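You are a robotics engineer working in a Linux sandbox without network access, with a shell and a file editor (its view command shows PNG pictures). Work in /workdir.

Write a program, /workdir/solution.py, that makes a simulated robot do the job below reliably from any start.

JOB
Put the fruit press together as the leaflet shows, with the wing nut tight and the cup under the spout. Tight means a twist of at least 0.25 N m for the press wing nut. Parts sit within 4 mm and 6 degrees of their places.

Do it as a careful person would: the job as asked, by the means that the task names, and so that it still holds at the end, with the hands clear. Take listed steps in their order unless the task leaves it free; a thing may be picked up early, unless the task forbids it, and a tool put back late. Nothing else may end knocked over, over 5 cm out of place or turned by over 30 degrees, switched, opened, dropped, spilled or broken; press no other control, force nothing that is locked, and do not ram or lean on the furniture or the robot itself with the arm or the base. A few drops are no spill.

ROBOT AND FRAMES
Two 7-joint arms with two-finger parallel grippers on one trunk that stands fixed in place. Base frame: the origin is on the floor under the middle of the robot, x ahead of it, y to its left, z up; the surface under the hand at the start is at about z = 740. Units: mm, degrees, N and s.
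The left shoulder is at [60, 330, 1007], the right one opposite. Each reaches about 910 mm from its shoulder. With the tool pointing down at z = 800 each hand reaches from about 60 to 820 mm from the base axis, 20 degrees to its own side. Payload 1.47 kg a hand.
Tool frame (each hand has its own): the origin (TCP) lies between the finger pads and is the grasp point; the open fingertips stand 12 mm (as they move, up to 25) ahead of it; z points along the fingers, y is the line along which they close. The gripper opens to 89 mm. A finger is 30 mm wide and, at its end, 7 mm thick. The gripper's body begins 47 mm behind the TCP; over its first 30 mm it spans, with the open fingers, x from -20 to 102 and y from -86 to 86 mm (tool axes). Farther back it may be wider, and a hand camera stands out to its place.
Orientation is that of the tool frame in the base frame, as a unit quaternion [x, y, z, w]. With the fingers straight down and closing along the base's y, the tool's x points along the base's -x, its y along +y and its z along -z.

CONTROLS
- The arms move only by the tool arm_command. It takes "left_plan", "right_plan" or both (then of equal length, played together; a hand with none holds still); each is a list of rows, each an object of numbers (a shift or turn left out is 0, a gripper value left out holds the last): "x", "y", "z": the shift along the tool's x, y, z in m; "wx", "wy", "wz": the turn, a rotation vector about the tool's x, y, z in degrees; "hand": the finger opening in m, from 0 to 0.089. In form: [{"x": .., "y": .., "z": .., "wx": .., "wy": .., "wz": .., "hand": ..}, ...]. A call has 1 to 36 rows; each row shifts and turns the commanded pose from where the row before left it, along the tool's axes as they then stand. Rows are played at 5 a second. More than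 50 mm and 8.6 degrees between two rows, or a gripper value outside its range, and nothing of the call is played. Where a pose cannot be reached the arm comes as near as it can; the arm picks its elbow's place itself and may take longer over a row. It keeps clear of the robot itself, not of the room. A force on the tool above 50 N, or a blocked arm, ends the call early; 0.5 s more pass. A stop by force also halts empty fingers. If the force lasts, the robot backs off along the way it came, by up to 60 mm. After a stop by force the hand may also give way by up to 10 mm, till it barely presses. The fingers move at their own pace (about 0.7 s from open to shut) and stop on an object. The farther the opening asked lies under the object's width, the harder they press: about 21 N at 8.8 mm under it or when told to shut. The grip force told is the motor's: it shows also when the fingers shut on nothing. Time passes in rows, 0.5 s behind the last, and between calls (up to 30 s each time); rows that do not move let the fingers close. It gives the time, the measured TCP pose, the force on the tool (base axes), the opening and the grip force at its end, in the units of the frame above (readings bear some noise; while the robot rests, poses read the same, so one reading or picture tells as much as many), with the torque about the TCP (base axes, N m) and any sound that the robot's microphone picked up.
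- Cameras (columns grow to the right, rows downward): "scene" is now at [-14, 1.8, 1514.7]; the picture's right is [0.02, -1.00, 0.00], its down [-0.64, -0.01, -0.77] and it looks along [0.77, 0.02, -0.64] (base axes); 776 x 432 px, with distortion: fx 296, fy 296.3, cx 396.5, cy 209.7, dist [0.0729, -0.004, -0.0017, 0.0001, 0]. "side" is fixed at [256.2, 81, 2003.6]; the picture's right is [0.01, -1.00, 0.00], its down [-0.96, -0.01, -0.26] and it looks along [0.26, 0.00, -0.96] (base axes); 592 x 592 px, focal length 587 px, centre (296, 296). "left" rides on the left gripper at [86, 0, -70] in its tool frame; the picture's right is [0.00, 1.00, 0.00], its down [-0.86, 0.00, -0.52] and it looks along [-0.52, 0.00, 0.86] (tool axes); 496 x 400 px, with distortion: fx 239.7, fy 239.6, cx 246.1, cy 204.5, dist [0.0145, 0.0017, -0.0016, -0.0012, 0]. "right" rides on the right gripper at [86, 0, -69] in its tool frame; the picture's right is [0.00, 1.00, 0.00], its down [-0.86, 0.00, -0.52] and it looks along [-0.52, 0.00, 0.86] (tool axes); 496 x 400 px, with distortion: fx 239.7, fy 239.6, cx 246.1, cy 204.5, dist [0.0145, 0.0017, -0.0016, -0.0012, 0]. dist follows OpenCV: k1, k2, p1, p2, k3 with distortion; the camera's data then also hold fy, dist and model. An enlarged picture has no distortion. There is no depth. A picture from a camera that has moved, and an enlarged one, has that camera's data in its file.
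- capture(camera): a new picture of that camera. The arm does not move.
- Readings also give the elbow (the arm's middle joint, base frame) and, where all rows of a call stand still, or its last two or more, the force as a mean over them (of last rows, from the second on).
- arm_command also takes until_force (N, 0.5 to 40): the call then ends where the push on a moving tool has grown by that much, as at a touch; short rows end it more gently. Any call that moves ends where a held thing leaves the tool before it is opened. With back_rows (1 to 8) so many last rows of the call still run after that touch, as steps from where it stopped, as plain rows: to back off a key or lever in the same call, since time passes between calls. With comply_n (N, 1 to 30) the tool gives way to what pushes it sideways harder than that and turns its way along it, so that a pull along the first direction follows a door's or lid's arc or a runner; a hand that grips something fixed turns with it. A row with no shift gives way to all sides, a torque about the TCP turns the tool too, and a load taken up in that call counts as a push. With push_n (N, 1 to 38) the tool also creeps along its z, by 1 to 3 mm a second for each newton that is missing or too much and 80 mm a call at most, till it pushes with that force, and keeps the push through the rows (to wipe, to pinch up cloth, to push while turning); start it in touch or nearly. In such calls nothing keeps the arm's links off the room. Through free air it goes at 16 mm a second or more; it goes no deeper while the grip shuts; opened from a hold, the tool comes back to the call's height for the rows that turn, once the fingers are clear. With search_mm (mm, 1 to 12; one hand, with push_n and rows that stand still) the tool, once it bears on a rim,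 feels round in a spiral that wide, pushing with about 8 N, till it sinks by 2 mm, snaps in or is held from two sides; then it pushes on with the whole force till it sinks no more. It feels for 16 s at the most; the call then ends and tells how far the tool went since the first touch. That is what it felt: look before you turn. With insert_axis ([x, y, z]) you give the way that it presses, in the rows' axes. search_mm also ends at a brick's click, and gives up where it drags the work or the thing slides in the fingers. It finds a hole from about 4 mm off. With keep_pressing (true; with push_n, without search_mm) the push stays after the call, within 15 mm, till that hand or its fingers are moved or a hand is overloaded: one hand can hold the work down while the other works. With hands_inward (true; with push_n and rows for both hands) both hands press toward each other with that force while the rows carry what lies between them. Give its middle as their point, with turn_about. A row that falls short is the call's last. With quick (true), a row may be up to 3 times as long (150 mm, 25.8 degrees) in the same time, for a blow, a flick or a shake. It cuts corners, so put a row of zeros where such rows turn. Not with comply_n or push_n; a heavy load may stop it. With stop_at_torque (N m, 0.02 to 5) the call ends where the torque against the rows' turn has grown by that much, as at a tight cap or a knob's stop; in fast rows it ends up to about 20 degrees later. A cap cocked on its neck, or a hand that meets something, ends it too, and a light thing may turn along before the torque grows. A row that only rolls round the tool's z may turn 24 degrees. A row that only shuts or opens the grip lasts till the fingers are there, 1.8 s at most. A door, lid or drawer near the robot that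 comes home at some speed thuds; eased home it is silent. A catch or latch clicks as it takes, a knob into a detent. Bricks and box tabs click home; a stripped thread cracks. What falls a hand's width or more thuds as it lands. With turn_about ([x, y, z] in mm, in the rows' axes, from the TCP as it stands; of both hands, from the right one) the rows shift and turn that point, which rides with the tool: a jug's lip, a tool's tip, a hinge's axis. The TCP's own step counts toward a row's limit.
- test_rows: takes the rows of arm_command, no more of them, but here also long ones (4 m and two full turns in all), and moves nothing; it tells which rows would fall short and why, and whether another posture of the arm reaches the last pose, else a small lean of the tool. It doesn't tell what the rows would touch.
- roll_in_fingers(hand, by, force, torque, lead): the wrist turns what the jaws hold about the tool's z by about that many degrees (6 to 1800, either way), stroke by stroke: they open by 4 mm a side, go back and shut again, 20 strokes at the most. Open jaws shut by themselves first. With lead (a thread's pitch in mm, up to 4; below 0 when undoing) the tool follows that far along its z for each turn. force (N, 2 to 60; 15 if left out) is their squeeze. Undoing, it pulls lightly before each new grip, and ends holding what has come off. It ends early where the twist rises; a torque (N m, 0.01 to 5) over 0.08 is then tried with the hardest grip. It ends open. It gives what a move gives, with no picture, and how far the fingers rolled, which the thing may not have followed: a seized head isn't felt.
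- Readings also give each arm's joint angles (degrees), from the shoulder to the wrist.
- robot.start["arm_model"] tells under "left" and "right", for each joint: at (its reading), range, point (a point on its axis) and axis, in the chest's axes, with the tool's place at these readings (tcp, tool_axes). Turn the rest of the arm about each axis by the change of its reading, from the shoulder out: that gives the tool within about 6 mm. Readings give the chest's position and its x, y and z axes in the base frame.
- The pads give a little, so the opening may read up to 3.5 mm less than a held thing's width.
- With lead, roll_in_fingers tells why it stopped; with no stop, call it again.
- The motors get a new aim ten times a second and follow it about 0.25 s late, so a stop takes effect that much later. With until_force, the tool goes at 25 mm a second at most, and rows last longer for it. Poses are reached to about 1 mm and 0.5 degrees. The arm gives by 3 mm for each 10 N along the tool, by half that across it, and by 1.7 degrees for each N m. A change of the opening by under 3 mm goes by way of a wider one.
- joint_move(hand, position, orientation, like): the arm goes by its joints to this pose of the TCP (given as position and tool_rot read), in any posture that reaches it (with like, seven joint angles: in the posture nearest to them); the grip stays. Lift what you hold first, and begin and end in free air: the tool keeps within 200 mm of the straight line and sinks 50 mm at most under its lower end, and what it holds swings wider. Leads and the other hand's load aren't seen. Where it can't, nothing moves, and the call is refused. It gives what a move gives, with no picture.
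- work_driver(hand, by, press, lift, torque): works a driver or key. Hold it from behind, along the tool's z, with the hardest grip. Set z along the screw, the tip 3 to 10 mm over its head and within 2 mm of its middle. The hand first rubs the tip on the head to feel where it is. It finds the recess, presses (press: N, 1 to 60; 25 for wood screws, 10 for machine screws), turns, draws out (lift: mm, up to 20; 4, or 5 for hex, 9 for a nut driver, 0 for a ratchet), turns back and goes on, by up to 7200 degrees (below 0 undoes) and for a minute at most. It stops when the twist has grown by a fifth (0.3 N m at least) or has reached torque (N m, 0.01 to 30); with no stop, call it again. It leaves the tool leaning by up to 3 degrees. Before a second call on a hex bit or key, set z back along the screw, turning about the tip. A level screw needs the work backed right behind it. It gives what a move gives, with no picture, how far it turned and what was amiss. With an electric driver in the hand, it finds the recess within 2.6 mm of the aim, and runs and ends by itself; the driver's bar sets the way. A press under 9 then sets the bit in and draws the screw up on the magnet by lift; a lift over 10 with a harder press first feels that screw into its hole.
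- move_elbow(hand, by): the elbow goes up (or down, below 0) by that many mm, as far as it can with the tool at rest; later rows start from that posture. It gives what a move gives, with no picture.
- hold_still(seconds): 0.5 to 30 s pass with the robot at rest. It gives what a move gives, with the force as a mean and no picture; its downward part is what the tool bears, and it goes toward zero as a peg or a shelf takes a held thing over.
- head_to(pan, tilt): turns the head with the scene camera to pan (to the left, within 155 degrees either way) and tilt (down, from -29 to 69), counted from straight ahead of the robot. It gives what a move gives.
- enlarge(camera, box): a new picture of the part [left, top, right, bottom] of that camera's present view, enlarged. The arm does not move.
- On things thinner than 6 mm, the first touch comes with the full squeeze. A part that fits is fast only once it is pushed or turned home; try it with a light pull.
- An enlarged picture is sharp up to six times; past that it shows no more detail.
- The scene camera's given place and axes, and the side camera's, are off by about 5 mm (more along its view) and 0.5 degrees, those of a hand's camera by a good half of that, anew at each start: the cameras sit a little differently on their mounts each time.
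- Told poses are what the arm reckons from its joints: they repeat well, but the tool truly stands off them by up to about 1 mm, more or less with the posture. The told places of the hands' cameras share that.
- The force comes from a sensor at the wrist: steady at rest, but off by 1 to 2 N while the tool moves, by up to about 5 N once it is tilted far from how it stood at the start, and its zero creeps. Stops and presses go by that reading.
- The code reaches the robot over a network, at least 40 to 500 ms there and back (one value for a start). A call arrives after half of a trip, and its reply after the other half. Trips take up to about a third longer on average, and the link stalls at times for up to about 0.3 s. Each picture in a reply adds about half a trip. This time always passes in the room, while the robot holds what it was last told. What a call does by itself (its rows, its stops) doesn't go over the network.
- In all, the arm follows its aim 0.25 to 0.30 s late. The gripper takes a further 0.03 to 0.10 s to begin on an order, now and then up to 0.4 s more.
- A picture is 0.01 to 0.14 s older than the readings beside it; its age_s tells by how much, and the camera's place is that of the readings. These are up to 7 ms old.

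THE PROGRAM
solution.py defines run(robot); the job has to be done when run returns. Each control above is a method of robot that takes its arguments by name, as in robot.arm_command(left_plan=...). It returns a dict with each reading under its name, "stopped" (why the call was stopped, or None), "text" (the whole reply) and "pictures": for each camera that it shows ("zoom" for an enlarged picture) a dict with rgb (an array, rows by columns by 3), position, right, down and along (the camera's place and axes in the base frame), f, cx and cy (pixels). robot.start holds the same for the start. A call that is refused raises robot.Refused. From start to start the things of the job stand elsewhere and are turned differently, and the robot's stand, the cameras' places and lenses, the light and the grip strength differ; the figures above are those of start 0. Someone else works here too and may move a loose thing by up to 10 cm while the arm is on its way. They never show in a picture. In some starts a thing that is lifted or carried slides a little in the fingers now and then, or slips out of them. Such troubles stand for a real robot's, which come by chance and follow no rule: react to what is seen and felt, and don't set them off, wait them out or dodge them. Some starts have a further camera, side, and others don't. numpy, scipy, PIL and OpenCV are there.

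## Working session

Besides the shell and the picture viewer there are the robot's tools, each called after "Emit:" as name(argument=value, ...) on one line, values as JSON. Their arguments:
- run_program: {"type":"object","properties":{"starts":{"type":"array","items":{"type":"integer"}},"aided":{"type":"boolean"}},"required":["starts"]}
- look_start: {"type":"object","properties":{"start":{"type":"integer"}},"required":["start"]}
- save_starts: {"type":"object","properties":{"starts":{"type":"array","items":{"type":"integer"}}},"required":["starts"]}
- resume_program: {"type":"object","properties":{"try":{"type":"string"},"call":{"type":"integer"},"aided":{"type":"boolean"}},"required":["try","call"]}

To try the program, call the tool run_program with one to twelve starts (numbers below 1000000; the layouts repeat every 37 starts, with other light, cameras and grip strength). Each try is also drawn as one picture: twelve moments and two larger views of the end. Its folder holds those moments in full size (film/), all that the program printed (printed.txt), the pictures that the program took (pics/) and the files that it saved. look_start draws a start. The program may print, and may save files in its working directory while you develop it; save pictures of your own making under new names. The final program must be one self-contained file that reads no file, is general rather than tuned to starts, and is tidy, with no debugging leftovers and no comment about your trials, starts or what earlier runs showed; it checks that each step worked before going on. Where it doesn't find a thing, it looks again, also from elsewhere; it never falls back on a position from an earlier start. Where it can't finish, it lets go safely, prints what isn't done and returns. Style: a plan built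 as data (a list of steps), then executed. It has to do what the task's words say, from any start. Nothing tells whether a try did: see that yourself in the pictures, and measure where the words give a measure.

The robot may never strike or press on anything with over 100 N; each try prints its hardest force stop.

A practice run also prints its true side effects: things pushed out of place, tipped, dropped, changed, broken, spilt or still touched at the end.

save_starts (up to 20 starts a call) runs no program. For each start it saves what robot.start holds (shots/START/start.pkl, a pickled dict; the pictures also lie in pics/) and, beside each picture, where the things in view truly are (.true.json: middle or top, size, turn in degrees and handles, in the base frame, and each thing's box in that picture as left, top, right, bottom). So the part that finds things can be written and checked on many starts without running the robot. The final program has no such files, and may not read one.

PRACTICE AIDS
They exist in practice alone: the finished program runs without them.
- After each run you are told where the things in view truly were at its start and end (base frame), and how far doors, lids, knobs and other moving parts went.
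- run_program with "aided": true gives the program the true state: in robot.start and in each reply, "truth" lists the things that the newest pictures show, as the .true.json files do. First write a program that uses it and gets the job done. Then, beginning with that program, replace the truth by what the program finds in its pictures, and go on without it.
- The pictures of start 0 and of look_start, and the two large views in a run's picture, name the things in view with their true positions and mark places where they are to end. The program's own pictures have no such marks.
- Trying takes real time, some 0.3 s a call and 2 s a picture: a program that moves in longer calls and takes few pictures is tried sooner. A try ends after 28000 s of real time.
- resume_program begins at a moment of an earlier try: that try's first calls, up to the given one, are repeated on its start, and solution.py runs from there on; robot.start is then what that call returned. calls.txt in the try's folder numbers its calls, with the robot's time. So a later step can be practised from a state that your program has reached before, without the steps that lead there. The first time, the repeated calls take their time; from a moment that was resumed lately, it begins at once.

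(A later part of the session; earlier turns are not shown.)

```bash
cd /workdir && cat src/d_arm.py
```

```text
# ---------------------------------------------------------------------------- the robot

class Link:
    """Calls the robot and keeps its newest readings."""

    def __init__(self, robot):
        self.robot = robot
        self.readings = robot.start

    def call(self, control, **arguments):
        try:
            reply = getattr(self.robot, control)(**arguments)
        except self.robot.Refused as refusal:
            raise Trouble(f"{control} was refused: {refusal}") from refusal
        if "left_position" in reply:
            self.readings = reply
        return reply

    def picture(self, camera, box=None):
        if box is None:
            return self.call("capture", camera=camera)["pictures"][camera]
        return self.call("enlarge", camera=camera, box=box)["pictures"]["zoom"]


NO_LOAD = np.zeros((0, 3))


class Arm:
    UPPER, FORE, WRIST, HAND = 297.7, 351.2, 76.0, 247.0
    STRETCH = 640.0
    ROLL_RANGE = 163.0
    BALL_RADII = np.array([50.0, 50, 58, 58, 52, 52, 55, 65])

    def __init__(self, link, room, side):
        self.link, self.room, self.side = link, room, side
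        start = link.robot.start
        self.shoulder = np.add(start["chest position"], start["arm_model"][side]["point"][1])
        self.sign = 1 if side == "left" else -1
        self.other = None
        self.load = NO_LOAD
        self.opening = 89.0
        self.mount = np.zeros(6)
        self.press = None
        self.parked = False
        self.aim = np.zeros(6)
        self.aim = self.pose
        last_joint = self.reading("joint angles")[6] * self.sign
        self.aim[3] += 360 * round((last_joint - self.posture(self.aim[None])[1][0]) / 360)
        self.lens = View(start["pictures"][side])
        self.eye = (self.lens.eye - self.aim[:3]) @ axes_of(self.aim)
        self.eye_axes = axes_of(self.aim).T @ self.lens.axes

    def reading(self, name):
        return np.array(self.link.readings[f"{self.side}_{name}"], float)

    @property
    def pose(self):
        """The measured pose, with its yaw counted like that of the commanded one."""
        angles = Rotation.from_quat(self.reading("tool_rot")).as_euler("ZYX", degrees=True)
        angles = self.aim[3:] + wrap(angles - [0, 0, 180] - self.aim[3:])
        return np.r_[self.reading("position"), angles]

    @property
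    def force(self):
        return self.reading("force")

    @property
    def width(self):
        return float(self.reading("grip_width"))

    # ---- what the arm can do

    def posture(self, poses):
        """With the elbow up: the stretch, the wrist's roll and bend, and balls along the links."""
        axes = axes_of(poses)
        tool = axes[..., 2]
        hub = poses[:, :3] - self.HAND * tool
        inward = square_to(self.shoulder - hub, tool)
        for _ in range(3):
            wrist = hub + self.WRIST * inward
            stretch = length(wrist - self.shoulder)
            along = unit(wrist - self.shoulder)
            above = square_to(UP, along)
            span = np.clip(stretch, 100, self.STRETCH)[:, None]
            ahead = (self.UPPER ** 2 - self.FORE ** 2 + span ** 2) / (2 * span)
            elbow = self.shoulder + ahead * along + np.sqrt(self.UPPER ** 2 - ahead ** 2) * above
            hinge, chord = np.cross(above, along), unit(wrist - elbow)
            forearm = 0.975 * chord + 0.221 * np.cross(hinge, chord)
            inward = -square_to(forearm, tool)
        nominal = poses[:, 3] - bearing(poses[:, :3] - self.shoulder)
        roll = np.degrees(np.arctan2(-dot(inward, axes[..., 1]), -dot(inward, axes[..., 0])))
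        bend = np.degrees(np.arccos(dot(forearm, tool)))
        across = 45 * np.cross(tool, inward)
        balls = [hub + 30 * tool, hub - 20 * tool, wrist + across, wrist - across,
                 *(wrist - back * forearm for back in (80, 160, 240)), elbow]
        return stretch, nominal + wrap(roll - nominal), bend, np.stack(balls, 1)

    def ease(self, poses):
        """How far the poses lie inside the arm's limits (about in mm); below 0 is outside."""
        stretch, roll, bend, _ = self.posture(poses)
        return np.min([self.STRETCH - stretch, stretch - 215, 2 * (self.ROLL_RANGE - np.abs(roll)),
                       2 * (bend - 20), 2 * (150 - bend)], axis=0)

    def unwound(self, poses):
        """The same poses with their yaw in the turn that the wrist can take."""
        poses = np.array(poses, float, ndmin=2)
        poses[:, 3] -= 360 * np.round(self.posture(poses)[1] / 360)
        return poses

    def body(self, poses, opening, load):
        """The hand, its load and the links as points with radii."""
        points = np.vstack([hand_points(opening), load])
        hand = poses[:, None, :3] + points @ axes_of(poses).transpose(0, 2, 1)
        return np.hstack([hand, self.posture(poses)[3]]), np.r_[np.zeros(len(points)), self.BALL_RADII]

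    def clearance(self, poses):
        points, radii = self.body(poses, self.opening, self.load)
        gap = self.room.clearance(points, radii)
        other = self.other.aim[None]
        hand = other[0, :3] - np.outer([30, 110], axes_of(other)[0, :, 2])
        for ball, radius in zip([*hand, *self.other.posture(other)[3][0]], [100, 100, *self.BALL_RADII]):
            gap = np.minimum(gap, (length(points[:, ::4] - ball) - radius - 20).min(1))
        return gap

    def merit(self, ways, opening, ignore=()):
        """How well the empty hand could follow each way (ways by poses by 6); below 0 it cannot."""
        merit = np.minimum(self.ease(ways.reshape(-1, 6)).reshape(ways.shape[:2]).min(1) - 2, 45)
        able = merit > 0
        if able.any():
            body = self.body(ways[able].reshape(-1, 6), opening, NO_LOAD)
            gaps = self.room.clearance(*body, ("table", *ignore)).reshape(-1, ways.shape[1]).min(1)
            merit[able] = np.minimum(merit[able], 2.5 * (gaps - 2.5))
        return merit

    def route(self, goal, margin=14.0):
        """Via poses of the shortest of a family of clear ways to the goal, the goal included."""
        ends = np.array([self.aim, goal])
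        least_ease = min(0.0, self.ease(ends).min() - 1)
        end_gaps = self.clearance(ends)

        def clear(start, end):
            poses = between(start, end, 14, 6)
            if self.ease(poses).min() < least_ease:
                return False
            away = length(poses[:, None, :3] - ends[:, :3]) + 2 * length(poses[:, None, 3:] - ends[:, 3:])
            needed = np.minimum(margin, (end_gaps - 1 + 0.15 * away).min(1))
            return all((self.clearance(poses[k::3]) >= needed[k::3]).all()
                       for k in range(min(3, len(poses))))

        def exits(end):
            back = bearing(self.shoulder - end[:3])
            shifts = [rise * UP + pull * heading(back) + side * heading(back + 90)
                      for rise in (0, 50, 110, 180, 260, 340) for pull in (-90, 0, 70, 170)
                      for side in (0, -130, 130)]
            poses = np.array([moved(end, shift) for shift in shifts])
            return list(poses[self.ease(poses) >= least_ease])

        def cost(*poses):
            changes = np.diff(poses, axis=0)
            return np.hypot(length(changes[:, :3]), length(changes[:, 3:])).sum()

        if clear(self.aim, goal):
            return [goal]
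        firsts = [pose for pose in exits(self.aim) if clear(self.aim, pose)]
        lasts = [pose for pose in exits(goal) if clear(pose, goal)]
        pairs = sorted(itertools.product(firsts, lasts), key=lambda pair: cost(self.aim, *pair, goal))
        for first, last in pairs:
            if clear(first, last):
                return [first, last, goal]
        raise Trouble(f"the {self.side} hand has no clear way to {goal.round()}")

    # ---- moving

    def rows(self, poses, start=None):
        poses = np.array([self.aim if start is None else start, *poses])
        axes = axes_of(poses)
        shifts = np.einsum("ni,nij->nj", np.diff(poses[:, :3], axis=0), axes[:-1]) / 1000
        turns = Rotation.from_matrix(axes[:-1].transpose(0, 2, 1) @ axes[1:]).as_rotvec(degrees=True)
        return [dict(zip(("x", "y", "z", "wx", "wy", "wz"), map(float, (*shift, *turn))))
                for shift, turn in zip(shifts, turns)]

    def play(self, poses, opening=None, **options):
        """Plays the poses and tells why the arm stopped early, if it did."""
        for first in range(0, len(poses), 36):
            part = poses[first:first + 36]
            rows = self.rows(part)
            if opening is not None:
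                rows[0]["hand"], self.opening = opening / 1000, opening
            stopped = self.link.call("arm_command", **{f"{self.side}_plan": rows}, **options)["stopped"]
            start, self.aim = self.aim, part[-1].copy()
            if stopped:
                self.aim = self.nearest_on([start, *part])
                return stopped
        return None

    def nearest_on(self, poses):
        """The pose on this way that lies nearest to the measured one."""
        fine = np.vstack([poses[0], *(between(a, b, 0.2, 0.2) for a, b in itertools.pairwise(poses))])
        offset = fine - self.pose
        offset[:, 3] = wrap(offset[:, 3])
        return fine[np.argmin(length(offset))]

    def move(self, *goals, step=40.0, opening=None):
        """Straight moves through free air, with a short rest at each corner."""
        legs = [[*between(a, b, step, 8.0), b] for a, b in itertools.pairwise([self.aim, *goals])]
        self.arrive(self.play(np.vstack(legs), opening))

    def arrive(self, stopped):
        offset = self.pose - self.aim
        if stopped or length(offset[:3]) > 4:
            self.aim = self.pose
            raise Trouble(f"the {self.side} hand did not arrive: {stopped or 'it fell short'}")
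        self.aim += 0.4 * offset

    def swing(self, pose):
        """A move by the joints, high over the table, that ends with the elbow up."""
        stretch, roll, bend, balls = (value[0] for value in self.posture(pose[None]))
        outward, upper = bearing(balls[2] + balls[3] - 2 * self.shoulder), balls[-1] - self.shoulder
        tilt = math.degrees(math.atan2(upper @ heading(outward), upper[2]))
        knee = math.acos((self.UPPER ** 2 + self.FORE ** 2 - stretch ** 2) / (2 * self.UPPER * self.FORE))
        like = [-self.sign * outward, tilt - 10, 0, 203 - math.degrees(knee), 0, bend, self.sign * roll]
        reply = self.link.call("joint_move", hand=self.side, position=pose[:3].tolist(),
                               orientation=Rotation.from_matrix(axes_of(pose)).as_quat().tolist(),
                               like=[float(angle) for angle in like])
        self.aim = pose.copy()
        self.arrive(reply["stopped"])

    def aloft(self, pose):
        """The pose high over this one from which the arm may swing."""
        offset = at(pose - [*self.shoulder, 0, 0, 0], 0)
        place = self.shoulder + unit(offset) * np.clip(length(offset), 300, 520)
        return self.unwound(pose_of(at(place, 1130), pose[3]))[0]

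    def travel(self, goal, opening=None):
        if self.parked:
            self.parked = False
            self.swing(self.aloft(goal))
        self.move(*self.route(goal), opening=opening)
        if length(self.reading("elbow") - self.posture(self.aim[None])[3][0, -1]) > 70:
            self.link.call("move_elbow", hand=self.side, by=200.0)

    def park(self):
        """Takes the hand up and as far to its own side as the room lets it."""
        angles = self.sign * np.array([65.0, 45.0, 25.0, 10.0, 0.0])
        poses = np.array([pose_of(at(self.shoulder + 300 * heading(a), 1200), a, -15) for a in angles])
        pose = poses[np.argmax(self.room.clearance(*self.body(poses, 89.0, self.load)))]
        if length(pose - self.aim) > 10:
            if self.aim[2] < 1100:
                self.move(*self.route(self.aloft(self.aim)))
            self.swing(pose)
        self.parked = True

    def feel(self, goal, force, step=5.0, **options):
        """A slow straight move that ends at a touch; tells whether it did."""
        return bool(self.play(between(self.aim, goal, step, 4), until_force=force, **options))

    def search(self, push, reach):
        """Presses down and feels round for an opening."""
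        down = (-UP @ axes_of(self.aim)).tolist()
        self.link.call("arm_command", **{f"{self.side}_plan": [{}, {}]},
                       push_n=push, search_mm=reach, insert_axis=down)
        self.aim = moved(self.pose, -0.3 * push * UP)

    def grip(self, opening):
        self.link.call("arm_command", **{f"{self.side}_plan": [{"hand": opening / 1000}]})
        self.opening = max(opening, self.width)

    # ---- looking

    def lens_at(self, pose):
        """The hand's camera as it would stand at this pose."""
        axes = axes_of(pose)
        self.lens.told = pose[:3] + axes @ self.eye, axes @ self.eye_axes
        self.lens.remount(self.mount)
        return self.lens

    def vantage(self, points, z, yaw, shift=0.0):
        """A pose at this height, with about this yaw, from which the camera sees all the points."""
        middle = at(points.mean(0), z) + shift
        back = heading(bearing(self.shoulder - middle))
        options = itertools.product((0, 30, 60, 100, 150, 210), range(-180, 180, 20), (0, -25), (0, 40, 90))
        options = sorted(options, key=lambda o: o[0] + 0.8 * abs(o[1]) - 2 * o[2] + 1.5 * o[3])
        poses = self.unwound([pose_of(middle + pull * back + rise * UP, yaw + turn, lean)
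                              for pull, turn, lean, rise in options])
        for pose in poses[self.ease(poses) > 4]:
            lens = self.lens_at(pose)
            above_fingers = lens.project(points)[:, 1].max() < lens.centre[1] + 0.18 * lens.focal[1]
            if above_fingers and lens.shows(points).all() and self.clearance(pose[None])[0] > 14:
                return pose
        raise Trouble(f"the {self.side} hand cannot look at {middle.round()}")

    def look(self, points=None):
        """A picture from the hand, enlarged round the points if there are any."""
        box = None if points is None else self.lens_at(self.pose).box_round(points)
        return View(self.link.picture(self.side, box), self.mount)
```

```bash
cd /workdir && cat src/e_bench.py src/f_job.py
```

```text
# ---------------------------------------------------------------------------- finding things

@dataclass(eq=False)
class Part:
    kind: str
    placing: np.ndarray


SLOTS = [(x, y, 6.0) for y in (-66, 0, 66) for x in (-90, -30, 30, 90)]


def around(place, radius, z):
    return circle(radius, z)[::3, :3] + at(place, 0)


class Bench:
    """Knows where the press and the loose parts are, and looks for them."""
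    TABLE_HALF = np.array([330.0, 590.0])

    def __init__(self, robot):
        self.link, self.room = Link(robot), Room(wall=-520.0)
        self.arms = left, right = [Arm(self.link, self.room, side) for side in ("left", "right")]
        left.other, right.other = right, left
        self.room.things["robot"] = [Prism(arm.shoulder, 1000, 85) for arm in self.arms]
        self.room.things["unseen"] = [Prism((700, 0), SPINDLE_TOP, half=(450, 1200))]
        self.press = self.head_mount = self.rack = None
        self.slats = {Part("slat", None): slot for slot in SLOTS}
        self.wanted = {"plate": 1, "spacer": 3, "hoop": 1, "washer": 1, "nut": 1, "cup": 1}
        self.parts = []

    def loose(self, kind):
        return [part for part in self.parts if part.kind == kind]

    def put(self, part, placing):
        """Notes where a loose part stands."""
        shape = SHAPES[part.kind]
        part.placing = placing
        if part not in self.parts:
            self.parts.append(part)
        self.room.things[part] = [Prism(placing, placing[2] + shape.height, shape.radius)]

    def forget(self, part):
        if part in self.slats:
            del self.slats[part]
            self.put_rack(self.rack)
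        else:
            self.parts.remove(part)
            del self.room.things[part]

    def put_rack(self, placing):
        if self.rack is not None:
            placing[3] = self.rack[3] + wrap(placing[3] - self.rack[3], 180)
        self.rack = placing
        self.room.things["rack"] = [Prism(placing, TABLE + 19, half=(121, 89), yaw=placing[3])]
        for slat, slot in self.slats.items():
            slat.placing = placing + np.r_[turn_of(placing) @ slot, 0, 0, 0]
        self.room.things["slats"] = [Prism(slat.placing, slat.placing[2] + 115, half=(14.5, 5), yaw=placing[3])
                                     for slat in self.slats]

    def use(self, arm):
        arm.other.park()
        if abs(arm.reading("joint angles")[2]) > 80:
            arm.park()
        return arm

    def by_distance(self, place):
        return sorted(self.arms, key=lambda arm: length(arm.shoulder[:2] - place[:2]))

    def overview(self, pan):
        for arm in self.arms:
            arm.park()
        self.link.call("head_to", pan=float(pan), tilt=55.0)
        return View(self.link.picture("scene"), self.head_mount)

    def set_press(self, placing):
        self.press = placing
        self.room.wall = min(placing[1] - 780, -520.0)
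        self.room.things["spindle"] = [Prism(placing, SPINDLE_TOP, 7)]
        self.room.things["tray"] = [
            Prism(placing, POCKET_TOP, 100),
            Prism(placing[:3] + 115 * heading(placing[3]), POCKET_TOP - 8, half=(16, 13), yaw=placing[3])]
        self.room.things["board"] = [
            Prism(placing[:3] + 37.5 * heading(placing[3]), BOARD_TOP, half=(143, 105), yaw=placing[3])]

    def find_press(self):
        for pan in (0, 40, -40):
            view = self.overview(pan)
            for tray in spot([view], SHAPES["tray"], (600, 0), (400, 700)):
                close = View(self.link.picture("scene", view.box_round(around(tray, 220, BOARD_TOP))))
                for board in spot([close], SHAPES["board"], tray, 12):
                    return self.set_press(placing_of(tray, yaw=board[3]))
        raise Trouble("the press is not in sight")

    def calibrate(self, arm):
        """Measures the press, and how the hand's camera is mounted, from three sides."""
        points = np.vstack([around(self.press, 100, POCKET_TOP), at(self.press, SPINDLE_TOP)])
        outward = bearing(self.press[:3] - arm.shoulder)
        views = []
        for turn, aside, z in ((-115, 0, 1020), (0, 85, 1070), (115, 0, 1020)):
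            shift = aside * heading(outward + 90 * np.sign(wrap(self.press[3] - outward)))
            self.use(arm).travel(arm.vantage(points, z, outward + turn, shift))
            views.append(arm.look(around(self.press, 115, POCKET_TOP)))
            if len(views) == 1:
                trays = spot(views, SHAPES["tray"], self.press, 40)
                guess = np.r_[trays[0][:3], self.press[3:]] if trays else self.press
        guess = fit(views, tray_outline, guess, (6, 6, 0, 4, 0, 0), (6, 4, 2.5), arm.mount)[0]
        placing, share, mount = fit(views, ring_outline, guess, (4, 4, 0, 2, 0, 0), (4, 2, 1, 0.7), arm.mount)
        if share < 0.5:
            raise Trouble(f"the {arm.side} camera cannot make out the press")
        arm.press, arm.mount = placing, mount

    def measure_press(self):
        near, far = self.by_distance(self.press)
        self.calibrate(near)
        self.set_press(near.press)
        if length(far.shoulder[:2] - self.press[:2]) < 830:
            self.calibrate(far)

    def survey(self):
        """Finds the leaflet, the rack and all loose parts anew."""
        whole = self.overview(bearing(self.press[:3]))
        if self.head_mount is None:
            for tray in spot([whole], SHAPES["tray"], self.press, 40)[:1]:
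                self.head_mount = np.r_[(self.press - tray)[:3] @ whole.axes, 0, 0, 0]
                whole.remount(self.head_mount)
        for placing in spot([whole], SHAPES["leaflet"], self.press[:2] + (220, 0), (180, 350))[:1]:
            self.room.things["leaflet"] = [Leaflet(placing, placing[3])]
        views = []
        for side in (1, -1):
            corners = [(x, side * y, 0) for x in (-270, 300) for y in (0, self.TABLE_HALF[1])]
            box = whole.box_round(self.press[:3] + corners)
            views.append(View(self.link.picture("scene", box), self.head_mount))
        for part in list(self.parts):
            self.forget(part)
        for placing in spot(views, SHAPES["rack"], self.press, self.TABLE_HALF):
            if self.room.things["board"][0].distance(placing[:3]) > 50:
                self.put_rack(placing)
                break
        self.gather(views)
        self.room.things.pop("unseen", None)
        for offset in itertools.product((160, -150), (0, 240, -240, 460, -460)):
            if self.missing():
                self.gather([self.peek(self.press[:2] + offset)])

    def peek(self, place):
        """A wide picture from above of what the head may not see."""
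        arm = self.use(self.by_distance(place)[0])
        arm.travel(arm.vantage(around(place, 70, TABLE), 1010, bearing(at(place, 0) - arm.shoulder)), 89)
        return arm.look()

    def missing(self):
        return [kind for kind, count in self.wanted.items() if len(self.loose(kind)) < count]

    def gather(self, views):
        for kind in self.missing():
            for placing in spot(views, SHAPES[kind], self.press, self.TABLE_HALF):
                free = all(length(placing[:2] - part.placing[:2]) > 35 for part in self.parts)
                if free and kind in self.missing():
                    self.put(Part(kind, placing), placing)

    def locate_rack(self, arm):
        points = around(self.rack, 110, TABLE)
        self.use(arm).travel(arm.vantage(points, 1030, bearing(self.rack[:3] - arm.shoulder)))
        view = arm.look()
        for guess in spot([view], SHAPES["rack"], self.rack, 130):
            placing, share, _ = fit([view], rack_outline, guess, (5, 5, 0, 3, 0, 0), (6, 3, 1.5))
            if share > 0.2 and self.room.things["board"][0].distance(placing[:3]) > 50:
                return self.put_rack(placing)
        raise Trouble("the rack is not where it was")

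    def locate(self, arm, part, yaw):
        """Measures a part from close by, and follows it if it has been moved."""
        shape = SHAPES[part.kind]
        others = [other.placing for other in self.parts if other is not part]
        for turn in (0, 0, 90):
            top = part.placing[2] + shape.height
            points = around(part.placing, shape.radius + 18, top - 5)
            self.use(arm).travel(arm.vantage(points, top + 60 + shape.radius, yaw + turn))
            view = arm.look(points)
            for guess in spot([view], shape, part.placing, 16, part.placing[2]):
                placing, share, _ = fit([view], shape.outline, guess, (3, 3, 0, 6 * (part.kind == "nut"), 0, 0))
                if share > 0.4:
                    return self.put(part, placing)
            for guess in spot([arm.look()], shape, part.placing, 130):
                if all(length(guess[:2] - other[:2]) > 35 for other in others):
                    self.put(part, guess)
                    break
        raise Trouble(f"the {part.kind} is not where it was")

    def locate_slat(self, arm, slat, yaw):
        for _ in range(2):
            points = np.vstack([around(slat.placing, 28, z) for z in (800, 861)])
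            self.use(arm).travel(arm.vantage(points, 945, yaw), 36)
            placing, share, _ = fit([arm.look(points)], slat_outline, slat.placing, (2, 2, 0, 2, 0, 0), (4, 2, 1))
            if share > 0.45:
                slat.placing = placing
                return
            self.locate_rack(arm)
        raise Trouble("a slat is not in its slot")


# ---------------------------------------------------------------------------- handling

@dataclass
class Grip:
    """A hold on a part. The offset leads from the part's foot to the TCP: along the tool's
    heading, across it and up. The fingertips' lowest corner stands `low` over the foot."""
    offset: np.ndarray
    lean: float
    width: float
    low: float

    def pose(self, foot, yaw):
        along, across, up = self.offset
        return pose_of(foot[:3] + along * heading(yaw) + across * heading(yaw + 90) + up * UP, yaw, self.lean)


# For each part: the width where it is gripped, the fingertips' height, the grip's place across.
HOLDS = {"plate": (50, 17, [0]), "spacer": (52, 4, [0]), "washer": (45, 2.5, [0]), "nut": (32.6, 3, [0]),
         "hoop": (27, 1.5, [70, -70]), "cup": (54, 27, [0]), "slat": (10, 99, [0])}
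LEANS = (0, -12, -25, -38, -50, 20, 32, 40)


def grips_for(kind):
    width, low, sides = HOLDS[kind]
    tip, grips = fingertip(width), []
    for lean, across in itertools.product(LEANS, sides):
        cos, sin, _ = heading(lean)
        along = tip * sin - np.clip(0.6 * lean, -12, 12) * cos
        if kind == "slat":
            spread = 16 * abs(sin) / cos - min(32 * cos, 16 * cos / max(abs(sin), 0.01))
            along = tip * sin - np.sign(lean) * (16 * cos + spread / 2)
        grips.append(Grip(np.array([along, across, low + tip * cos + 16 * abs(sin)]), lean, width, low))
    return grips


def ways(arm, grip, foot, yaws, shifts):
    """For each yaw, the poses that hold the part at these shifts from this place."""
    poses = arm.unwound([grip.pose(foot, yaw) for yaw in yaws])
    return poses[:, None] + np.pad(np.array(shifts, float), ((0, 0), (0, 3)))


def best_way(arm, grip, foot, yaws, shifts, ignore=()):
    """The merit and the yaw of the most comfortable of these ways."""
    options = ways(arm, grip, foot, yaws, shifts)
    merit = arm.merit(options, min(grip.width + 26, 89), ignore)
    twist = np.abs(wrap(options[:, 0, 3] - bearing(foot[:3] - arm.shoulder)))
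    best = np.argmax(np.where(merit > 0, merit + 10 - twist / 18, merit))
    return merit[best], options[best, 0, 3]


@dataclass
class Target:
    """Where a part's foot is to go, from which shifts it gets there, and with which tool yaws."""
    foot: np.ndarray
    shifts: list
    yaws: Sequence = range(0, 360, 10)
    ignore: tuple = ()


@dataclass
class Hold:
    arm: Arm
    part: Part
    grip: Grip


class Job:
    def __init__(self, robot):
        self.bench = Bench(robot)
        self.room = self.bench.room
        self.hold = None
        self.stack_top = TRAY_FLOOR
        self.pockets = list(range(12))
        self.room.things["basket"] = []

    def look_around(self):
        if self.bench.press is None:
            self.bench.find_press()
        if all(arm.press is None for arm in self.bench.arms):
            self.bench.measure_press()
        self.bench.survey()

    def press_for(self, arm):
        return self.bench.press if arm.press is None else arm.press

    # ---- taking and leaving

    def source(self, part):
        """The part's own place, as a target for the hand."""
        if part.kind == "slat":
            return Target(part.placing, [(0, 0, 0), (0, 0, 128)], part.placing[3] + np.array([0, 180]), ("slats",))
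        yaws = part.placing[3] + np.array([0, 180]) if part.kind == "nut" else range(0, 360, 10)
        return Target(part.placing, [(0, 0, 0), (0, 0, 45)], yaws, (part,))

    @staticmethod
    def rate(arm, grip, target):
        return best_way(arm, grip, target.foot, target.yaws, target.shifts, target.ignore)

    def choose(self, parts, target):
        """The hold that best serves both the place of one of the parts and the target."""
        options = []
        for arm in self.bench.arms:
            for grip in grips_for(parts[0].kind):
                there = self.rate(arm, grip, target)[0]
                for part in parts if there > 0 else ():
                    merit = min(there, self.rate(arm, grip, self.source(part))[0])
                    if merit > 0:
                        options.append((merit - 0.5 * abs(grip.lean) - 6 * arm.parked, Hold(arm, part, grip)))
        return max(options, key=lambda option: option[0])[1] if options else None

    def take(self, hold):
        arm, part, grip = hold.arm, hold.part, hold.grip
        shape = SHAPES[part.kind]
        locate = self.bench.locate_slat if part.kind == "slat" else self.bench.locate
        locate(arm, part, self.rate(arm, grip, self.source(part))[1])
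        source = self.source(part)
        merit, yaw = self.rate(arm, grip, source)
        if merit <= 0:
            raise Trouble(f"the {part.kind} has moved out of the hand's way")
        goal = grip.pose(part.placing, yaw)
        gate = moved(goal, (shape.height - grip.low + 9) * UP)
        arm.travel(gate, min(grip.width + 24, 89))
        if arm.feel(goal, 5):
            arm.move(gate)
            raise Trouble(f"the fingers met something on their way to the {part.kind}")
        arm.grip(0)
        if not self.holds(hold):
            arm.grip(min(grip.width + 24, 89))
            arm.move(gate)
            raise Trouble(f"the fingers missed the {part.kind}")
        pose = arm.pose
        offset = pose[:3] - part.placing[:3]
        hold.grip = Grip(np.array([offset @ heading(pose[3]), grip.offset[1], offset[2]]), pose[4],
                         grip.width, grip.low)
        arm.load = (self.extent(part) - pose[:3]) @ axes_of(pose)
        self.hold = hold
        self.bench.forget(part)
        arm.move(moved(goal, source.shifts[-1]))
        self.check_hold()

    @staticmethod
    def extent(part):
        shape = SHAPES[part.kind]
        rims = [rectangle(14.5, 5, z, corner=0, spacing=8) if part.kind == "slat" else circle(shape.radius, z)[::2]
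                for z in np.linspace(0, shape.height, 2 + int(shape.height // 50))]
        return placed(np.vstack(rims), part.placing)[:, :3]

    @staticmethod
    def holds(hold):
        return -4.5 < hold.arm.width - hold.grip.width < 2.5

    def check_hold(self):
        if not self.holds(self.hold):
            raise Trouble(f"the {self.hold.part.kind} slipped out of the fingers")

    def fetch(self, kind, target):
        """Takes up a part of this kind in a hold that can bring it to the target."""
        parts = self.bench.loose(kind)
        if not parts:
            raise Trouble(f"no {kind} is in sight")
        hold = self.choose(parts, target)
        if hold is None:
            raise Trouble(f"no hand can bring the {kind} to the press")
        self.take(hold)
        return hold.arm

    def bring(self, target):
        """Carries the held part to the target's last shift; gives the pose at the target."""
        arm, grip = self.hold.arm, self.hold.grip
        seat = grip.pose(target.foot, self.rate(arm, grip, target)[1])
        arm.travel(moved(seat, target.shifts[-1]))
        self.check_hold()
        return seat

    def release(self, spare, rise):
        arm, grip = self.hold.arm, self.hold.grip
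        arm.grip(grip.width + spare)
        arm.load, self.hold = NO_LOAD, None
        arm.move(moved(arm.aim, rise * UP))

    def insert(self, seat, force):
        """Lowers the held part onto its seat, feeling round for the way in if it lands on a rim."""
        arm = self.hold.arm
        for searched in (False, True):
            arm.feel(np.r_[arm.aim[:2], seat[2] - 4, arm.aim[3:]], force)
            self.check_hold()
            if arm.pose[2] < seat[2] + 2.5:
                return
            if not searched:
                arm.search(force, 7)
        raise Trouble(f"the {self.hold.part.kind} does not go home")

    # ---- the steps

    def thread(self, kind):
        """Puts a plate, spacer or washer over the spindle."""
        def target(press):
            return Target(at(press, self.stack_top), [(0, 0, 0), (0, 0, SPINDLE_TOP + 10 - self.stack_top)],
                          ignore=("tray", "stack"))

        arm = self.fetch(kind, target(self.bench.press))
        seat = self.bring(target(self.press_for(arm)))
        self.insert(seat, 10)
        self.stack_top += SHAPES[kind].height
        self.bench.wanted[kind] -= 1
        self.room.things["stack"] = [Prism(self.bench.press, self.stack_top, 26)]
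        self.release(20, SPINDLE_TOP + 10 - self.stack_top + 20)

    def pocket(self, press, index, gate=(0, 0, 0)):
        out = press[3] + 30 * index
        above = (POCKET_TOP + 12 - POCKET_FLOOR) * UP
        shift = gate[0] * heading(out) + gate[1] * heading(out + 90) + gate[2] * UP
        return Target(at(press[:3] + POCKET_RADIUS * heading(out), POCKET_FLOOR),
                      [(0, 0, 0), above, above + shift], (out + 90, out - 90), ("spindle", "stack", "basket"))

    def choose_slat(self):
        """The hold for the next pocket, such that the other slats can reach the other pockets."""
        slats = list(self.bench.slats)
        holds = [(arm, grip) for arm in self.bench.arms for grip in grips_for("slat") if grip.lean < 35]
        takes = np.array([[self.rate(*hold, self.source(slat))[0] for slat in slats] for hold in holds])
        puts = np.array([[self.rate(*hold, self.pocket(self.bench.press, index))[0] for index in self.pockets]
                         for hold in holds])
        merit = np.minimum(takes[:, :, None], puts[:, None])
        cost = np.array([0.5 * abs(grip.lean) + 10 * arm.parked for arm, grip in holds])[:, None, None]
        merit = np.where(merit > 0, merit - cost, -1000)
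        nearness = [-length(slat.placing[:2] - self.bench.press[:2]) / 100 for slat in slats]
        rows, columns = linear_sum_assignment(merit.max(0) + np.outer(nearness, np.array(self.pockets) == self.pockets[0]),
                                              maximize=True)
        row = rows[np.argmin(columns)]
        if merit[:, row, 0].max() == -1000:
            raise Trouble("no hand can bring a slat to the next pocket")
        arm, grip = holds[np.argmax(merit[:, row, 0])]
        return Hold(arm, slats[row], grip)

    def stand_slat(self):
        hold = self.choose_slat()
        arm, index = hold.arm, self.pockets[0]
        if len(self.bench.slats) == 12:
            self.bench.locate_rack(arm)
        self.take(hold)
        press = self.press_for(arm)
        for gate in ((0, 0, 100), (10, 34, 0), (38, 0, 0), (0, 0, 0)):
            target = self.pocket(press, index, gate)
            merit, yaw = self.rate(arm, hold.grip, target)
            if merit > 0 and arm.clearance(moved(hold.grip.pose(target.foot, yaw), target.shifts[-1])[None])[0] > 9:
                break
        seat = self.bring(target)
        arm.move(moved(seat, target.shifts[1]), step=20)
        self.insert(seat, 6)
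        self.pockets.remove(index)
        self.room.things["basket"].append(Prism(target.foot, POCKET_FLOOR + 115, half=(14.5, 5), yaw=seat[3]))
        self.release(9, 32)

    def fit_hoop(self):
        def target(press):
            return Target(at(press, HOOP_FOOT), [(0, 0, 0), (0, 0, SPINDLE_TOP + 12 - HOOP_FOOT)],
                          ignore=("spindle", "stack", "basket"))

        arm = self.fetch("hoop", target(self.bench.press))
        seat = self.bring(target(self.press_for(arm)))
        self.insert(seat, 8)
        self.bench.wanted["hoop"] -= 1
        self.room.things["basket"] = [Prism(self.bench.press, HOOP_FOOT + 15, 83)]
        self.release(9, 60)

    def start_nut(self):
        def target(press):
            return Target(at(press, SPINDLE_TOP - 2), [(0, 0, 0), (0, 0, 12)], ignore=("spindle", "stack"))

        arm = self.fetch("nut", target(self.bench.press))
        seat = self.bring(target(self.press_for(arm)))
        return seat

    def set_cup(self):
        def target(press):
            out = heading(press[3])
            return Target(at(press[:3] + CUP_DISTANCE * out, BOARD_TOP), [(0, 0, 0), 24 * out, 24 * out + 30 * UP],
                          ignore=("board",))

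        arm = self.fetch("cup", target(self.bench.press))
        place = target(self.press_for(arm))
        seat = self.bring(place)
        arm.feel(moved(seat, place.shifts[1] - 5 * UP), 2, step=2.5)
        seat[2] = arm.pose[2] + 1.2
        arm.move(moved(seat, place.shifts[1]))
        if arm.feel(seat, 4):
            raise Trouble("the cup does not go under the spout")
        arm.feel(moved(seat, -4 * UP), 2, step=1.5)
        self.bench.wanted["cup"] -= 1
        self.room.things["cup"] = [Prism(place.foot, BOARD_TOP + 52, 27)]
        self.release(26, 40)

    def clear_hands(self):
        for arm in self.bench.arms:
            arm.park()
```

```bash
cd /workdir && cat src/c_view.py src/c_z_shapes.py
```

```text
# ---------------------------------------------------------------------------- pictures

class View:
    """A picture with the camera that took it."""

    def __init__(self, picture, mount=None):
        self.image = np.log(np.ascontiguousarray(picture["rgb"], np.float32) + 12)
        self.size = np.array(self.image.shape[1::-1])
        tint = (self.image - self.image.mean(-1, keepdims=True)).reshape(-1, 3)
        greyish = tint[length(tint) < 0.2]
        if len(greyish):
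            self.image -= np.median(greyish, axis=0)
        self.focal = np.array([picture["f"], picture.get("fy", picture["f"])])
        self.centre = np.array([picture["cx"], picture["cy"]])
        self.distortion = picture.get("dist")
        axes = np.array([picture["right"], picture["down"], picture["along"]], float).T
        self.told = np.array(picture["position"], float), Rotation.from_matrix(axes).as_matrix()
        self.remount(np.zeros(6) if mount is None else mount)

    def remount(self, mount):
        """Corrects the told camera by a shift and a turn along its own axes."""
        eye, axes = self.told
        self.eye = eye + axes @ mount[:3]
        self.axes = axes @ Rotation.from_rotvec(mount[3:], degrees=True).as_matrix()

    def project(self, points):
        local = (points - self.eye) @ self.axes
        depth = np.maximum(local[..., 2], 1e-3)
        x, y = np.clip(local[..., 0] / depth, -3, 3), np.clip(local[..., 1] / depth, -3, 3)
        if self.distortion is not None:
            k1, k2, p1, p2 = self.distortion[:4]
            r2 = x * x + y * y
            gain = 1 + k1 * r2 + k2 * r2 * r2
            x, y = (x * gain + 2 * p1 * x * y + p2 * (r2 + 2 * x * x),
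                    y * gain + p1 * (r2 + 2 * y * y) + 2 * p2 * x * y)
        return np.stack([x, y], -1) * self.focal + self.centre

    def shows(self, points, border=2):
        pixels = self.project(points)
        return ((pixels >= border) & (pixels <= self.size - 1 - border)).all(-1)

    def grain(self, point):
        """The size of a pixel at that point."""
        return float(length(point - self.eye) / self.focal[0])

    def colours(self, points, blur=0.0):
        """Logarithmic, white-balanced colours at a grid of points."""
        pixels = self.project(points).astype(np.float32)
        image = cv2.GaussianBlur(self.image, (0, 0), blur) if blur > 0.5 else self.image
        return cv2.remap(image, pixels[..., 0], pixels[..., 1], cv2.INTER_LINEAR,
                         borderMode=cv2.BORDER_REPLICATE)

    def box_round(self, points):
        """A box for enlarge that holds these points."""
        pixels = np.clip(self.project(points), 0, self.size)
        half = self.size * np.clip((np.ptp(pixels, axis=0) / self.size).max(), 1 / 6, 1) / 2
        middle = np.clip((pixels.max(0) + pixels.min(0)) / 2, half, self.size - half)
        return [int(round(edge)) for edge in (*(middle - half), *(middle + half))]


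# An outline is an array of edge points, one a row: point, tangent, normal and shade. The shade is
# the change of colour to expect along the normal. A placing is an array [x, y, z, yaw, pitch, roll]
# of a part's foot, upright at zero.

ANY = np.zeros(3)
LIGHTER = np.array([0.4, 0.35, 0.25])
REDDER = np.array([0.8, -0.1, -0.7])
DARKER, GREYER = -LIGHTER, -REDDER


def circle(radius, z, shade=ANY, spacing=3.0):
    angles = np.linspace(0, 360, int(np.clip(2 * np.pi * radius / spacing, 24, 90)), endpoint=False)
    out = heading(angles)
    return np.c_[radius * out + z * UP, heading(angles + 90), out, np.tile(shade, (len(out), 1))]


def band(inner, outer, z):
    return np.vstack([circle(radius, z) for radius in np.linspace(inner, outer, 4)])


def line(start, end, normal, shade=ANY, spacing=4.0):
    start, end = np.array(start, float), np.array(end, float)
    points = np.linspace(start, end, max(2, round(length(end - start) / spacing) + 1))
    return np.c_[points, np.tile([*unit(end - start), *normal, *shade], (len(points), 1))]


def rectangle(half_x, half_y, z, shade=ANY, corner=2.5, spacing=3.0):
    x, y = half_x - corner, half_y - corner
    return np.vstack([edge for s in (1, -1) for edge in (
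        line((-x, s * half_y, z), (x, s * half_y, z), (0, s, 0), shade, spacing),
        line((s * half_x, -y, z), (s * half_x, y, z), (s, 0, 0), shade, min(spacing, y / 2)))])


def facing(edges, eye):
    """The edges whose wall is turned toward the eye."""
    return edges[dot(edges[:, 6:9], unit(eye - edges[:, :3])) > 0.06]


def averted(edges, eye):
    return edges[dot(edges[:, 6:9], unit(eye - edges[:, :3])) <= 0.06]


def placing_of(place, z=TABLE, yaw=0.0):
    return np.array([place[0], place[1], z, yaw, 0.0, 0.0])


def turn_of(placing):
    return Rotation.from_euler("ZYX", placing[3:], degrees=True).as_matrix()


def placed(edges, placing):
    turn = turn_of(placing).T
    return np.c_[edges[:, :3] @ turn + placing[:3], edges[:, 3:6] @ turn, edges[:, 6:9] @ turn, edges[:, 9:]]


def seen_from(outline, placing, view):
    """The part's edges, in its own frame, that this view should show."""
    edges = outline((view.eye - placing[:3]) @ turn_of(placing))
    return edges[view.shows(placed(edges, placing)[:, :3], border=5)]


def trace(view, edges, span):
    """For each edge point, the ray (camera axes) to the clearest edge near it, and its contrast."""
    points, tangents, normals, shades = edges[:, :3], edges[:, 3:6], edges[:, 6:9], edges[:, None, 9:]
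    width = max(view.grain(points.mean(0)), span / 10)
    across = np.arange(-math.ceil(2 * span / width) - 5, math.ceil(2 * span / width) + 6) * width / 2
    colours = np.mean([view.colours((points + along * tangents)[:, None] + across[:, None] * normals[:, None])
                       for along in np.linspace(-1.2, 1.2, 5)], axis=0)
    slope = gaussian_filter1d(colours, 1.8, axis=1, order=1)[:, 4:-4] * 4.5
    across = across[4:-4]
    contrast = np.where(shades.any(-1), dot(shades, slope), length(slope) / math.sqrt(3))
    before, middle, after = contrast[:, :-2], contrast[:, 1:-1], contrast[:, 2:]
    peaks = np.where((middle >= before) & (middle > after), np.maximum(middle, 0), 0)
    best = np.arange(len(edges)), np.argmax(np.sqrt(peaks) * np.exp(-(across[1:-1] / span) ** 2), axis=1)
    bend = np.minimum(before[best] + after[best] - 2 * middle[best], -1e-6)
    offset = across[1:-1][best[1]] + np.clip((before[best] - after[best]) / (2 * bend), -1, 1) * width / 2
    return unit(points + offset[:, None] * normals - view.eye) @ view.axes, peaks[best]


def fit(views, outline, guess, freedom, spans=(3.0, 1.5, 0.8), mount=None):
    """Fits an outline to the pictures.

    freedom tells how far the placing may be off, along its own heading and in its angles. With
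    mount, the views' camera mount is fitted too. Gives the placing, the share of the edges that
    were found in place, and the mount.
    """
    scale = np.r_[freedom, np.zeros(6) if mount is None else (2.5, 2.5, 3.5, 0.35, 0.35, 0.35)]
    free = scale > 0
    flat = turn_of(guess * [1, 1, 1, 1, 0, 0])

    def unpack(values):
        change = np.zeros(12)
        change[free] = values * scale[free]
        for view in views if mount is not None else ():
            view.remount(mount + change[6:])
        return guess + np.r_[flat @ change[:3], change[3:6]], change[6:]

    def misses(values, matches):
        placing, gaps = unpack(values)[0], []
        for view, edges, rays in matches:
            edges = placed(edges, placing)
            gaps.append(dot(edges[:, :3] - view.eye, unit(np.cross(rays @ view.axes.T, edges[:, 3:6]))))
        return np.concatenate(gaps)

    def errors(values, matches, span):
        gaps = misses(values, matches) / (0.3 * span)
        return np.r_[np.sign(gaps) * np.sqrt(np.log1p(gaps ** 2)), values]

    values = np.zeros(free.sum())
    for span in spans:
        placing, matches, expected = unpack(values)[0], [], 0
        for view in views:
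            edges = seen_from(outline, placing, view)
            expected += len(edges)
            if len(edges):
                rays, contrast = trace(view, placed(edges, placing), span)
                matches.append((view, edges[contrast > 0.04], rays[contrast > 0.04]))
        if sum(len(edges) for _, edges, _ in matches) < 12:
            return guess, 0.0, mount
        values = least_squares(errors, values, args=(matches, span), max_nfev=25).x
    share = (np.abs(misses(values, matches)) < 0.5).sum() / expected
    placing, change = unpack(values)
    return placing, share, None if mount is None else mount + change


def ramp(value, zero, one):
    return np.clip((value - zero) / (one - zero), 0, 1)


class Plan:
    """A view redrawn from above at one height, as layers that marks can be slid over."""

    def __init__(self, view, centre, z, half, step):
        xs, ys = (np.arange(-reach, reach + step, step) for reach in np.broadcast_to(half, 2))
        self.points = np.stack(np.broadcast_arrays(centre[0] + xs[:, None], centre[1] + ys, z), -1)
        self.step = step
        self.seen = view.shows(self.points)
        colours = view.colours(self.points, 0.5 * step / view.grain(at(centre, z)))
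        warmth, redness = colours[..., 0] - colours[..., 2], colours[..., 0] - colours[..., 1]
        hue, light = redness / np.maximum(warmth, 0.1), colours.mean(-1)
        relief = light - cv2.blur(light, (round(110 / step),) * 2)
        red = ramp(redness, 0.4, 0.7) * ramp(hue, 0.65, 0.85)
        wood = ramp(warmth, 0.25, 0.5) * (1 - red)
        dx, dy = np.gradient(cv2.GaussianBlur(colours, (0, 0), 0.7), axis=(0, 1))
        power = dot(dx, dx) + dot(dy, dy) + 0.003
        self.layers = {
            "red": red, "wood": wood, "pale": wood * ramp(hue, 0.5, 0.4), "brown": wood * ramp(hue, 0.4, 0.5),
            "grey": ramp(np.ptp(colours, axis=-1), 0.45, 0.25),
            "dark": ramp(relief, -0.25, -0.65), "bright": ramp(relief, 0.03, 0.22),
            "square": (dot(dx, dx) - dot(dy, dy)) / power, "skew": 2 * dot(dx, dy) / power,
        }

    def total(self, layer, marks, weights=1.0):
        """At each place, the sum of a layer over these marks, set off from that place."""
        if layer == "edge":
            double = 2 * np.radians(bearing(marks[:, 6:9]))
            return self.total("square", marks, np.cos(double)) + self.total("skew", marks, np.sin(double))
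        values = 1 - self.layers[layer[4:]] if layer.startswith("not ") else self.layers[layer]
        cells = np.round(marks[:, :2] / self.step).astype(int)
        reach = np.abs(cells).max(0)
        kernel = np.zeros(2 * reach + 1, np.float32)
        np.add.at(kernel, tuple((cells + reach).T), weights)
        return cv2.filter2D((values * self.seen).astype(np.float32), -1, kernel, borderType=cv2.BORDER_CONSTANT)


def sightings(view, shape, centre, half, z=TABLE):
    """The placings near the centre at which the view shows the shape's marks, with their scores."""
    size = max(length(marks[:, :2]).max() for _, marks in shape.marks)
    step = max(2.0, size / 55)
    levels = {level for _, marks in shape.marks for level in marks[:, 2].round()}
    plans = {level: Plan(view, centre, z + level, np.add(half, size), step) for level in levels}
    scores = []
    for yaw in shape.yaws:
        score = 1.0
        for layer, marks in shape.marks:
            turned, heights = placed(marks, placing_of((0, 0), 0, yaw)), marks[:, 2].round()
            total = sum(plans[level].total(layer, turned[heights == level]) for level in set(heights))
            score = score * np.maximum(total / len(marks), 0)
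        scores.append(score)
    points, best = next(iter(plans.values())).points[..., :2], np.max(scores, axis=0)
    best *= (np.abs(points - centre[:2]) <= half).all(-1)
    found = []
    while best.max() > shape.least_score:
        cell = np.unravel_index(best.argmax(), best.shape)
        yaw = shape.yaws[np.argmax([score[cell] for score in scores])]
        found.append((best[cell], placing_of(points[cell], z, yaw)))
        best *= length(points - points[cell]) > 1.5 * shape.radius
    return found


# ---------------------------------------------------------------------------- the things

@dataclass
class Shape:
    """A thing's size and looks: an outline to measure it by, marks (layer, points) to find it by."""
    radius: float
    height: float
    outline: Callable
    marks: list
    least_score: float
    yaws: Sequence = (0.0,)


def drum(radius, low, high, eye, shade=ANY):
    """The edges of an upright cylinder; the shade is that of its silhouette."""
    top = circle(radius, high, shade)
    return np.vstack([averted(top, eye), facing(circle(radius, low, shade), eye),
                      facing(circle(radius - 0.4, high, DARKER), eye)])


def plate_outline(eye):
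    return np.vstack([drum(57, 0, 15, eye, GREYER), circle(25.2, 40), circle(7.4, 40, LIGHTER, 1.5)])


def spacer_outline(eye):
    return np.vstack([drum(26, 0, 30, eye, GREYER), circle(7.2, 28, LIGHTER, 1.5)])


def hoop_outline(eye):
    inner_top, inner_foot = circle(58, 14.5, REDDER), circle(58, 0, REDDER)
    return np.vstack([drum(83, 0, 14.5, eye, GREYER), facing(inner_top, eye), averted(inner_foot, eye)])


def washer_outline(eye):
    return np.vstack([circle(22, 11.7), circle(8.4, 11.5, spacing=1.5)])


def cup_outline(eye):
    return np.vstack([circle(27, 52, DARKER), circle(23.9, 52, LIGHTER)])


def nut_outline(eye):
    hub, foot = circle(16.3, 24.3, LIGHTER, 2), circle(16.3, 0, LIGHTER, 2)
    edges = [averted(hub[np.abs(hub[:, 1]) > 9], eye), facing(foot[np.abs(foot[:, 1]) > 9], eye),
             circle(7.4, 24.3, LIGHTER, 1.5)]
    for z, seen in ((30.5, averted), (11.5, facing)):
        for end in (1, -1):
            edges.append(seen(placed(rectangle(15, 4.3, z, LIGHTER), placing_of((30 * end, 0), 0)), eye))
    edges = np.vstack(edges)
    return edges[(np.abs(edges[:, 0]) > 20) | (length(edges[:, :2]) < 16.4) & (edges[:, 2] != 30.5)]


def slat_outline(eye):
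    sides = [line((14.5 * u, 5 * v, 45), (14.5 * u, 5 * v, 110), unit(np.array([u, v, 0.0])))
             for u in (1, -1) for v in (1, -1) if (u * eye[0] > 14.5) != (v * eye[1] > 5)]
    return np.vstack([rectangle(14.3, 4.8, 114, spacing=2), *sides])


def rack_outline(eye):
    return np.vstack([averted(rectangle(120.8, 88.5, 19, GREYER), eye),
                      facing(rectangle(120.8, 88.5, 0, GREYER), eye)])


def ring_outline(eye):
    """The ring of pockets, the tray's rim and the spindle's tip, with the foot on the table."""
    side = np.vstack([line((79.6, -17, 94.2), (79.6, 17, 94.2), (1, 0, 0), DARKER),
                      line((60.35, -12, 94.2), (60.35, 12, 94.2), (1, 0, 0), LIGHTER)])
    return np.vstack([*(placed(side, placing_of((0, 0), 0, 30 * k)) for k in range(12)),
                      circle(4.9, SPINDLE_TOP - TABLE, DARKER)])


def tray_outline(eye):
    return np.vstack([ring_outline(eye), averted(circle(100, 88.3, GREYER), eye)])


def leaflet_edges(grow, shade=ANY):
    heights = np.linspace(20, 240, 5)
    sides = [line((0.577 * z - 4, s * (211 + grow), z), (0.577 * z + 4, s * (211 + grow), z), (0, s, 0), shade)
             for z in heights for s in (1, -1)]
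    ends = [line((0.577 * z, -200, z), (0.577 * z, 200, z), (s, 0, 0), shade, 25)
            for z, s in ((2 - grow, -1), (260 + grow, 1))]
    return np.vstack(sides + ends)


WING = line((20, 0, 24), (40, 0, 24), (0, 1, 0))
NUT_PLAN = nut_outline(1000 * UP) * [1, 1, 0, *[1] * 9] + [0, 0, 24, *[0] * 9]
BOARD_CENTRE = placing_of((37.5, 0), 0)
SHAPES = {
    "tray": Shape(100, 235, tray_outline, [
        ("red", band(15, 50, 88)), ("red", band(60, 92, 88)), ("not red", band(122, 130, 88)),
        ("edge", circle(99, 88))], 0.3),
    "board": Shape(200, 16, None, [
        ("wood", line((168, -90, 16), (168, 90, 16), (1, 0, 0))),
        ("not wood", placed(rectangle(152, 115, 16), BOARD_CENTRE)),
        ("edge", placed(rectangle(142.5, 105, 16), BOARD_CENTRE))], 0.05, range(0, 360, 2)),
    "plate": Shape(57, 40, plate_outline, [
        ("wood", band(10, 50, 15)), ("not pale", band(10, 50, 15)), ("not wood", band(70, 76, 15)),
        ("edge", np.vstack([circle(57, 15), circle(25, 40), circle(7.5, 40)]))], 0.35),
    "spacer": Shape(26, 30, spacer_outline, [
        ("pale", band(12, 22, 30)), ("not bright", band(0, 4, 30)),
        ("edge", circle(26, 30)), ("edge", circle(8, 30))], 0.42),
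    "hoop": Shape(83, 15, hoop_outline, [
        ("red", band(62, 79, 15)), ("not red", band(5, 38, 15)),
        ("edge", np.vstack([circle(83, 15), circle(58, 15)]))], 0.4),
    "washer": Shape(22.5, 12, washer_outline, [
        ("grey", band(10, 21, 12)), ("not dark", band(12, 19, 12)),
        ("edge", circle(22.3, 12)), ("edge", circle(8, 12))], 0.36),
    "cup": Shape(27, 52, cup_outline, [
        ("grey", band(5, 25, 52)), ("bright", circle(25.5, 52)),
        ("edge", np.vstack([circle(28, 52), circle(23, 52)]))], 0.55),
    "nut": Shape(46, 32, nut_outline, [
        ("dark", band(4, 13, 24)), ("grey", band(4, 13, 24)),
        ("dark", WING), ("dark", placed(WING, placing_of((0, 0), 0, 180))),
        ("not dark", rectangle(58, 36, 24)), ("edge", NUT_PLAN)], 0.45, range(0, 180, 10)),
    "slat": Shape(15, 115, slat_outline, [], 1.0),
    "rack": Shape(150, 121, rack_outline, [
        ("wood", np.vstack([rectangle(110, 78, 19), rectangle(60, 40, 19)])),
        ("not wood", rectangle(138, 106, 19)), ("edge", rectangle(121, 88.5, 19))], 0.12, range(0, 180, 3)),
    "leaflet": Shape(230, 260, None, [
        ("bright", leaflet_edges(-8)), ("grey", leaflet_edges(-8)), ("not bright", leaflet_edges(10))],
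        0.5, range(-21, 22, 3)),
}


def spot(views, shape, centre, half, z=TABLE):
    """The different placings at which the views show the shape, the clearest first."""
    found = []
    seen = [sighting for view in views for sighting in sightings(view, shape, centre, half, z)]
    for _, placing in sorted(seen, key=lambda sighting: -sighting[0]):
        if all(length(placing[:2] - other[:2]) > 1.5 * shape.radius for other in found):
            found.append(placing)
    return found
```

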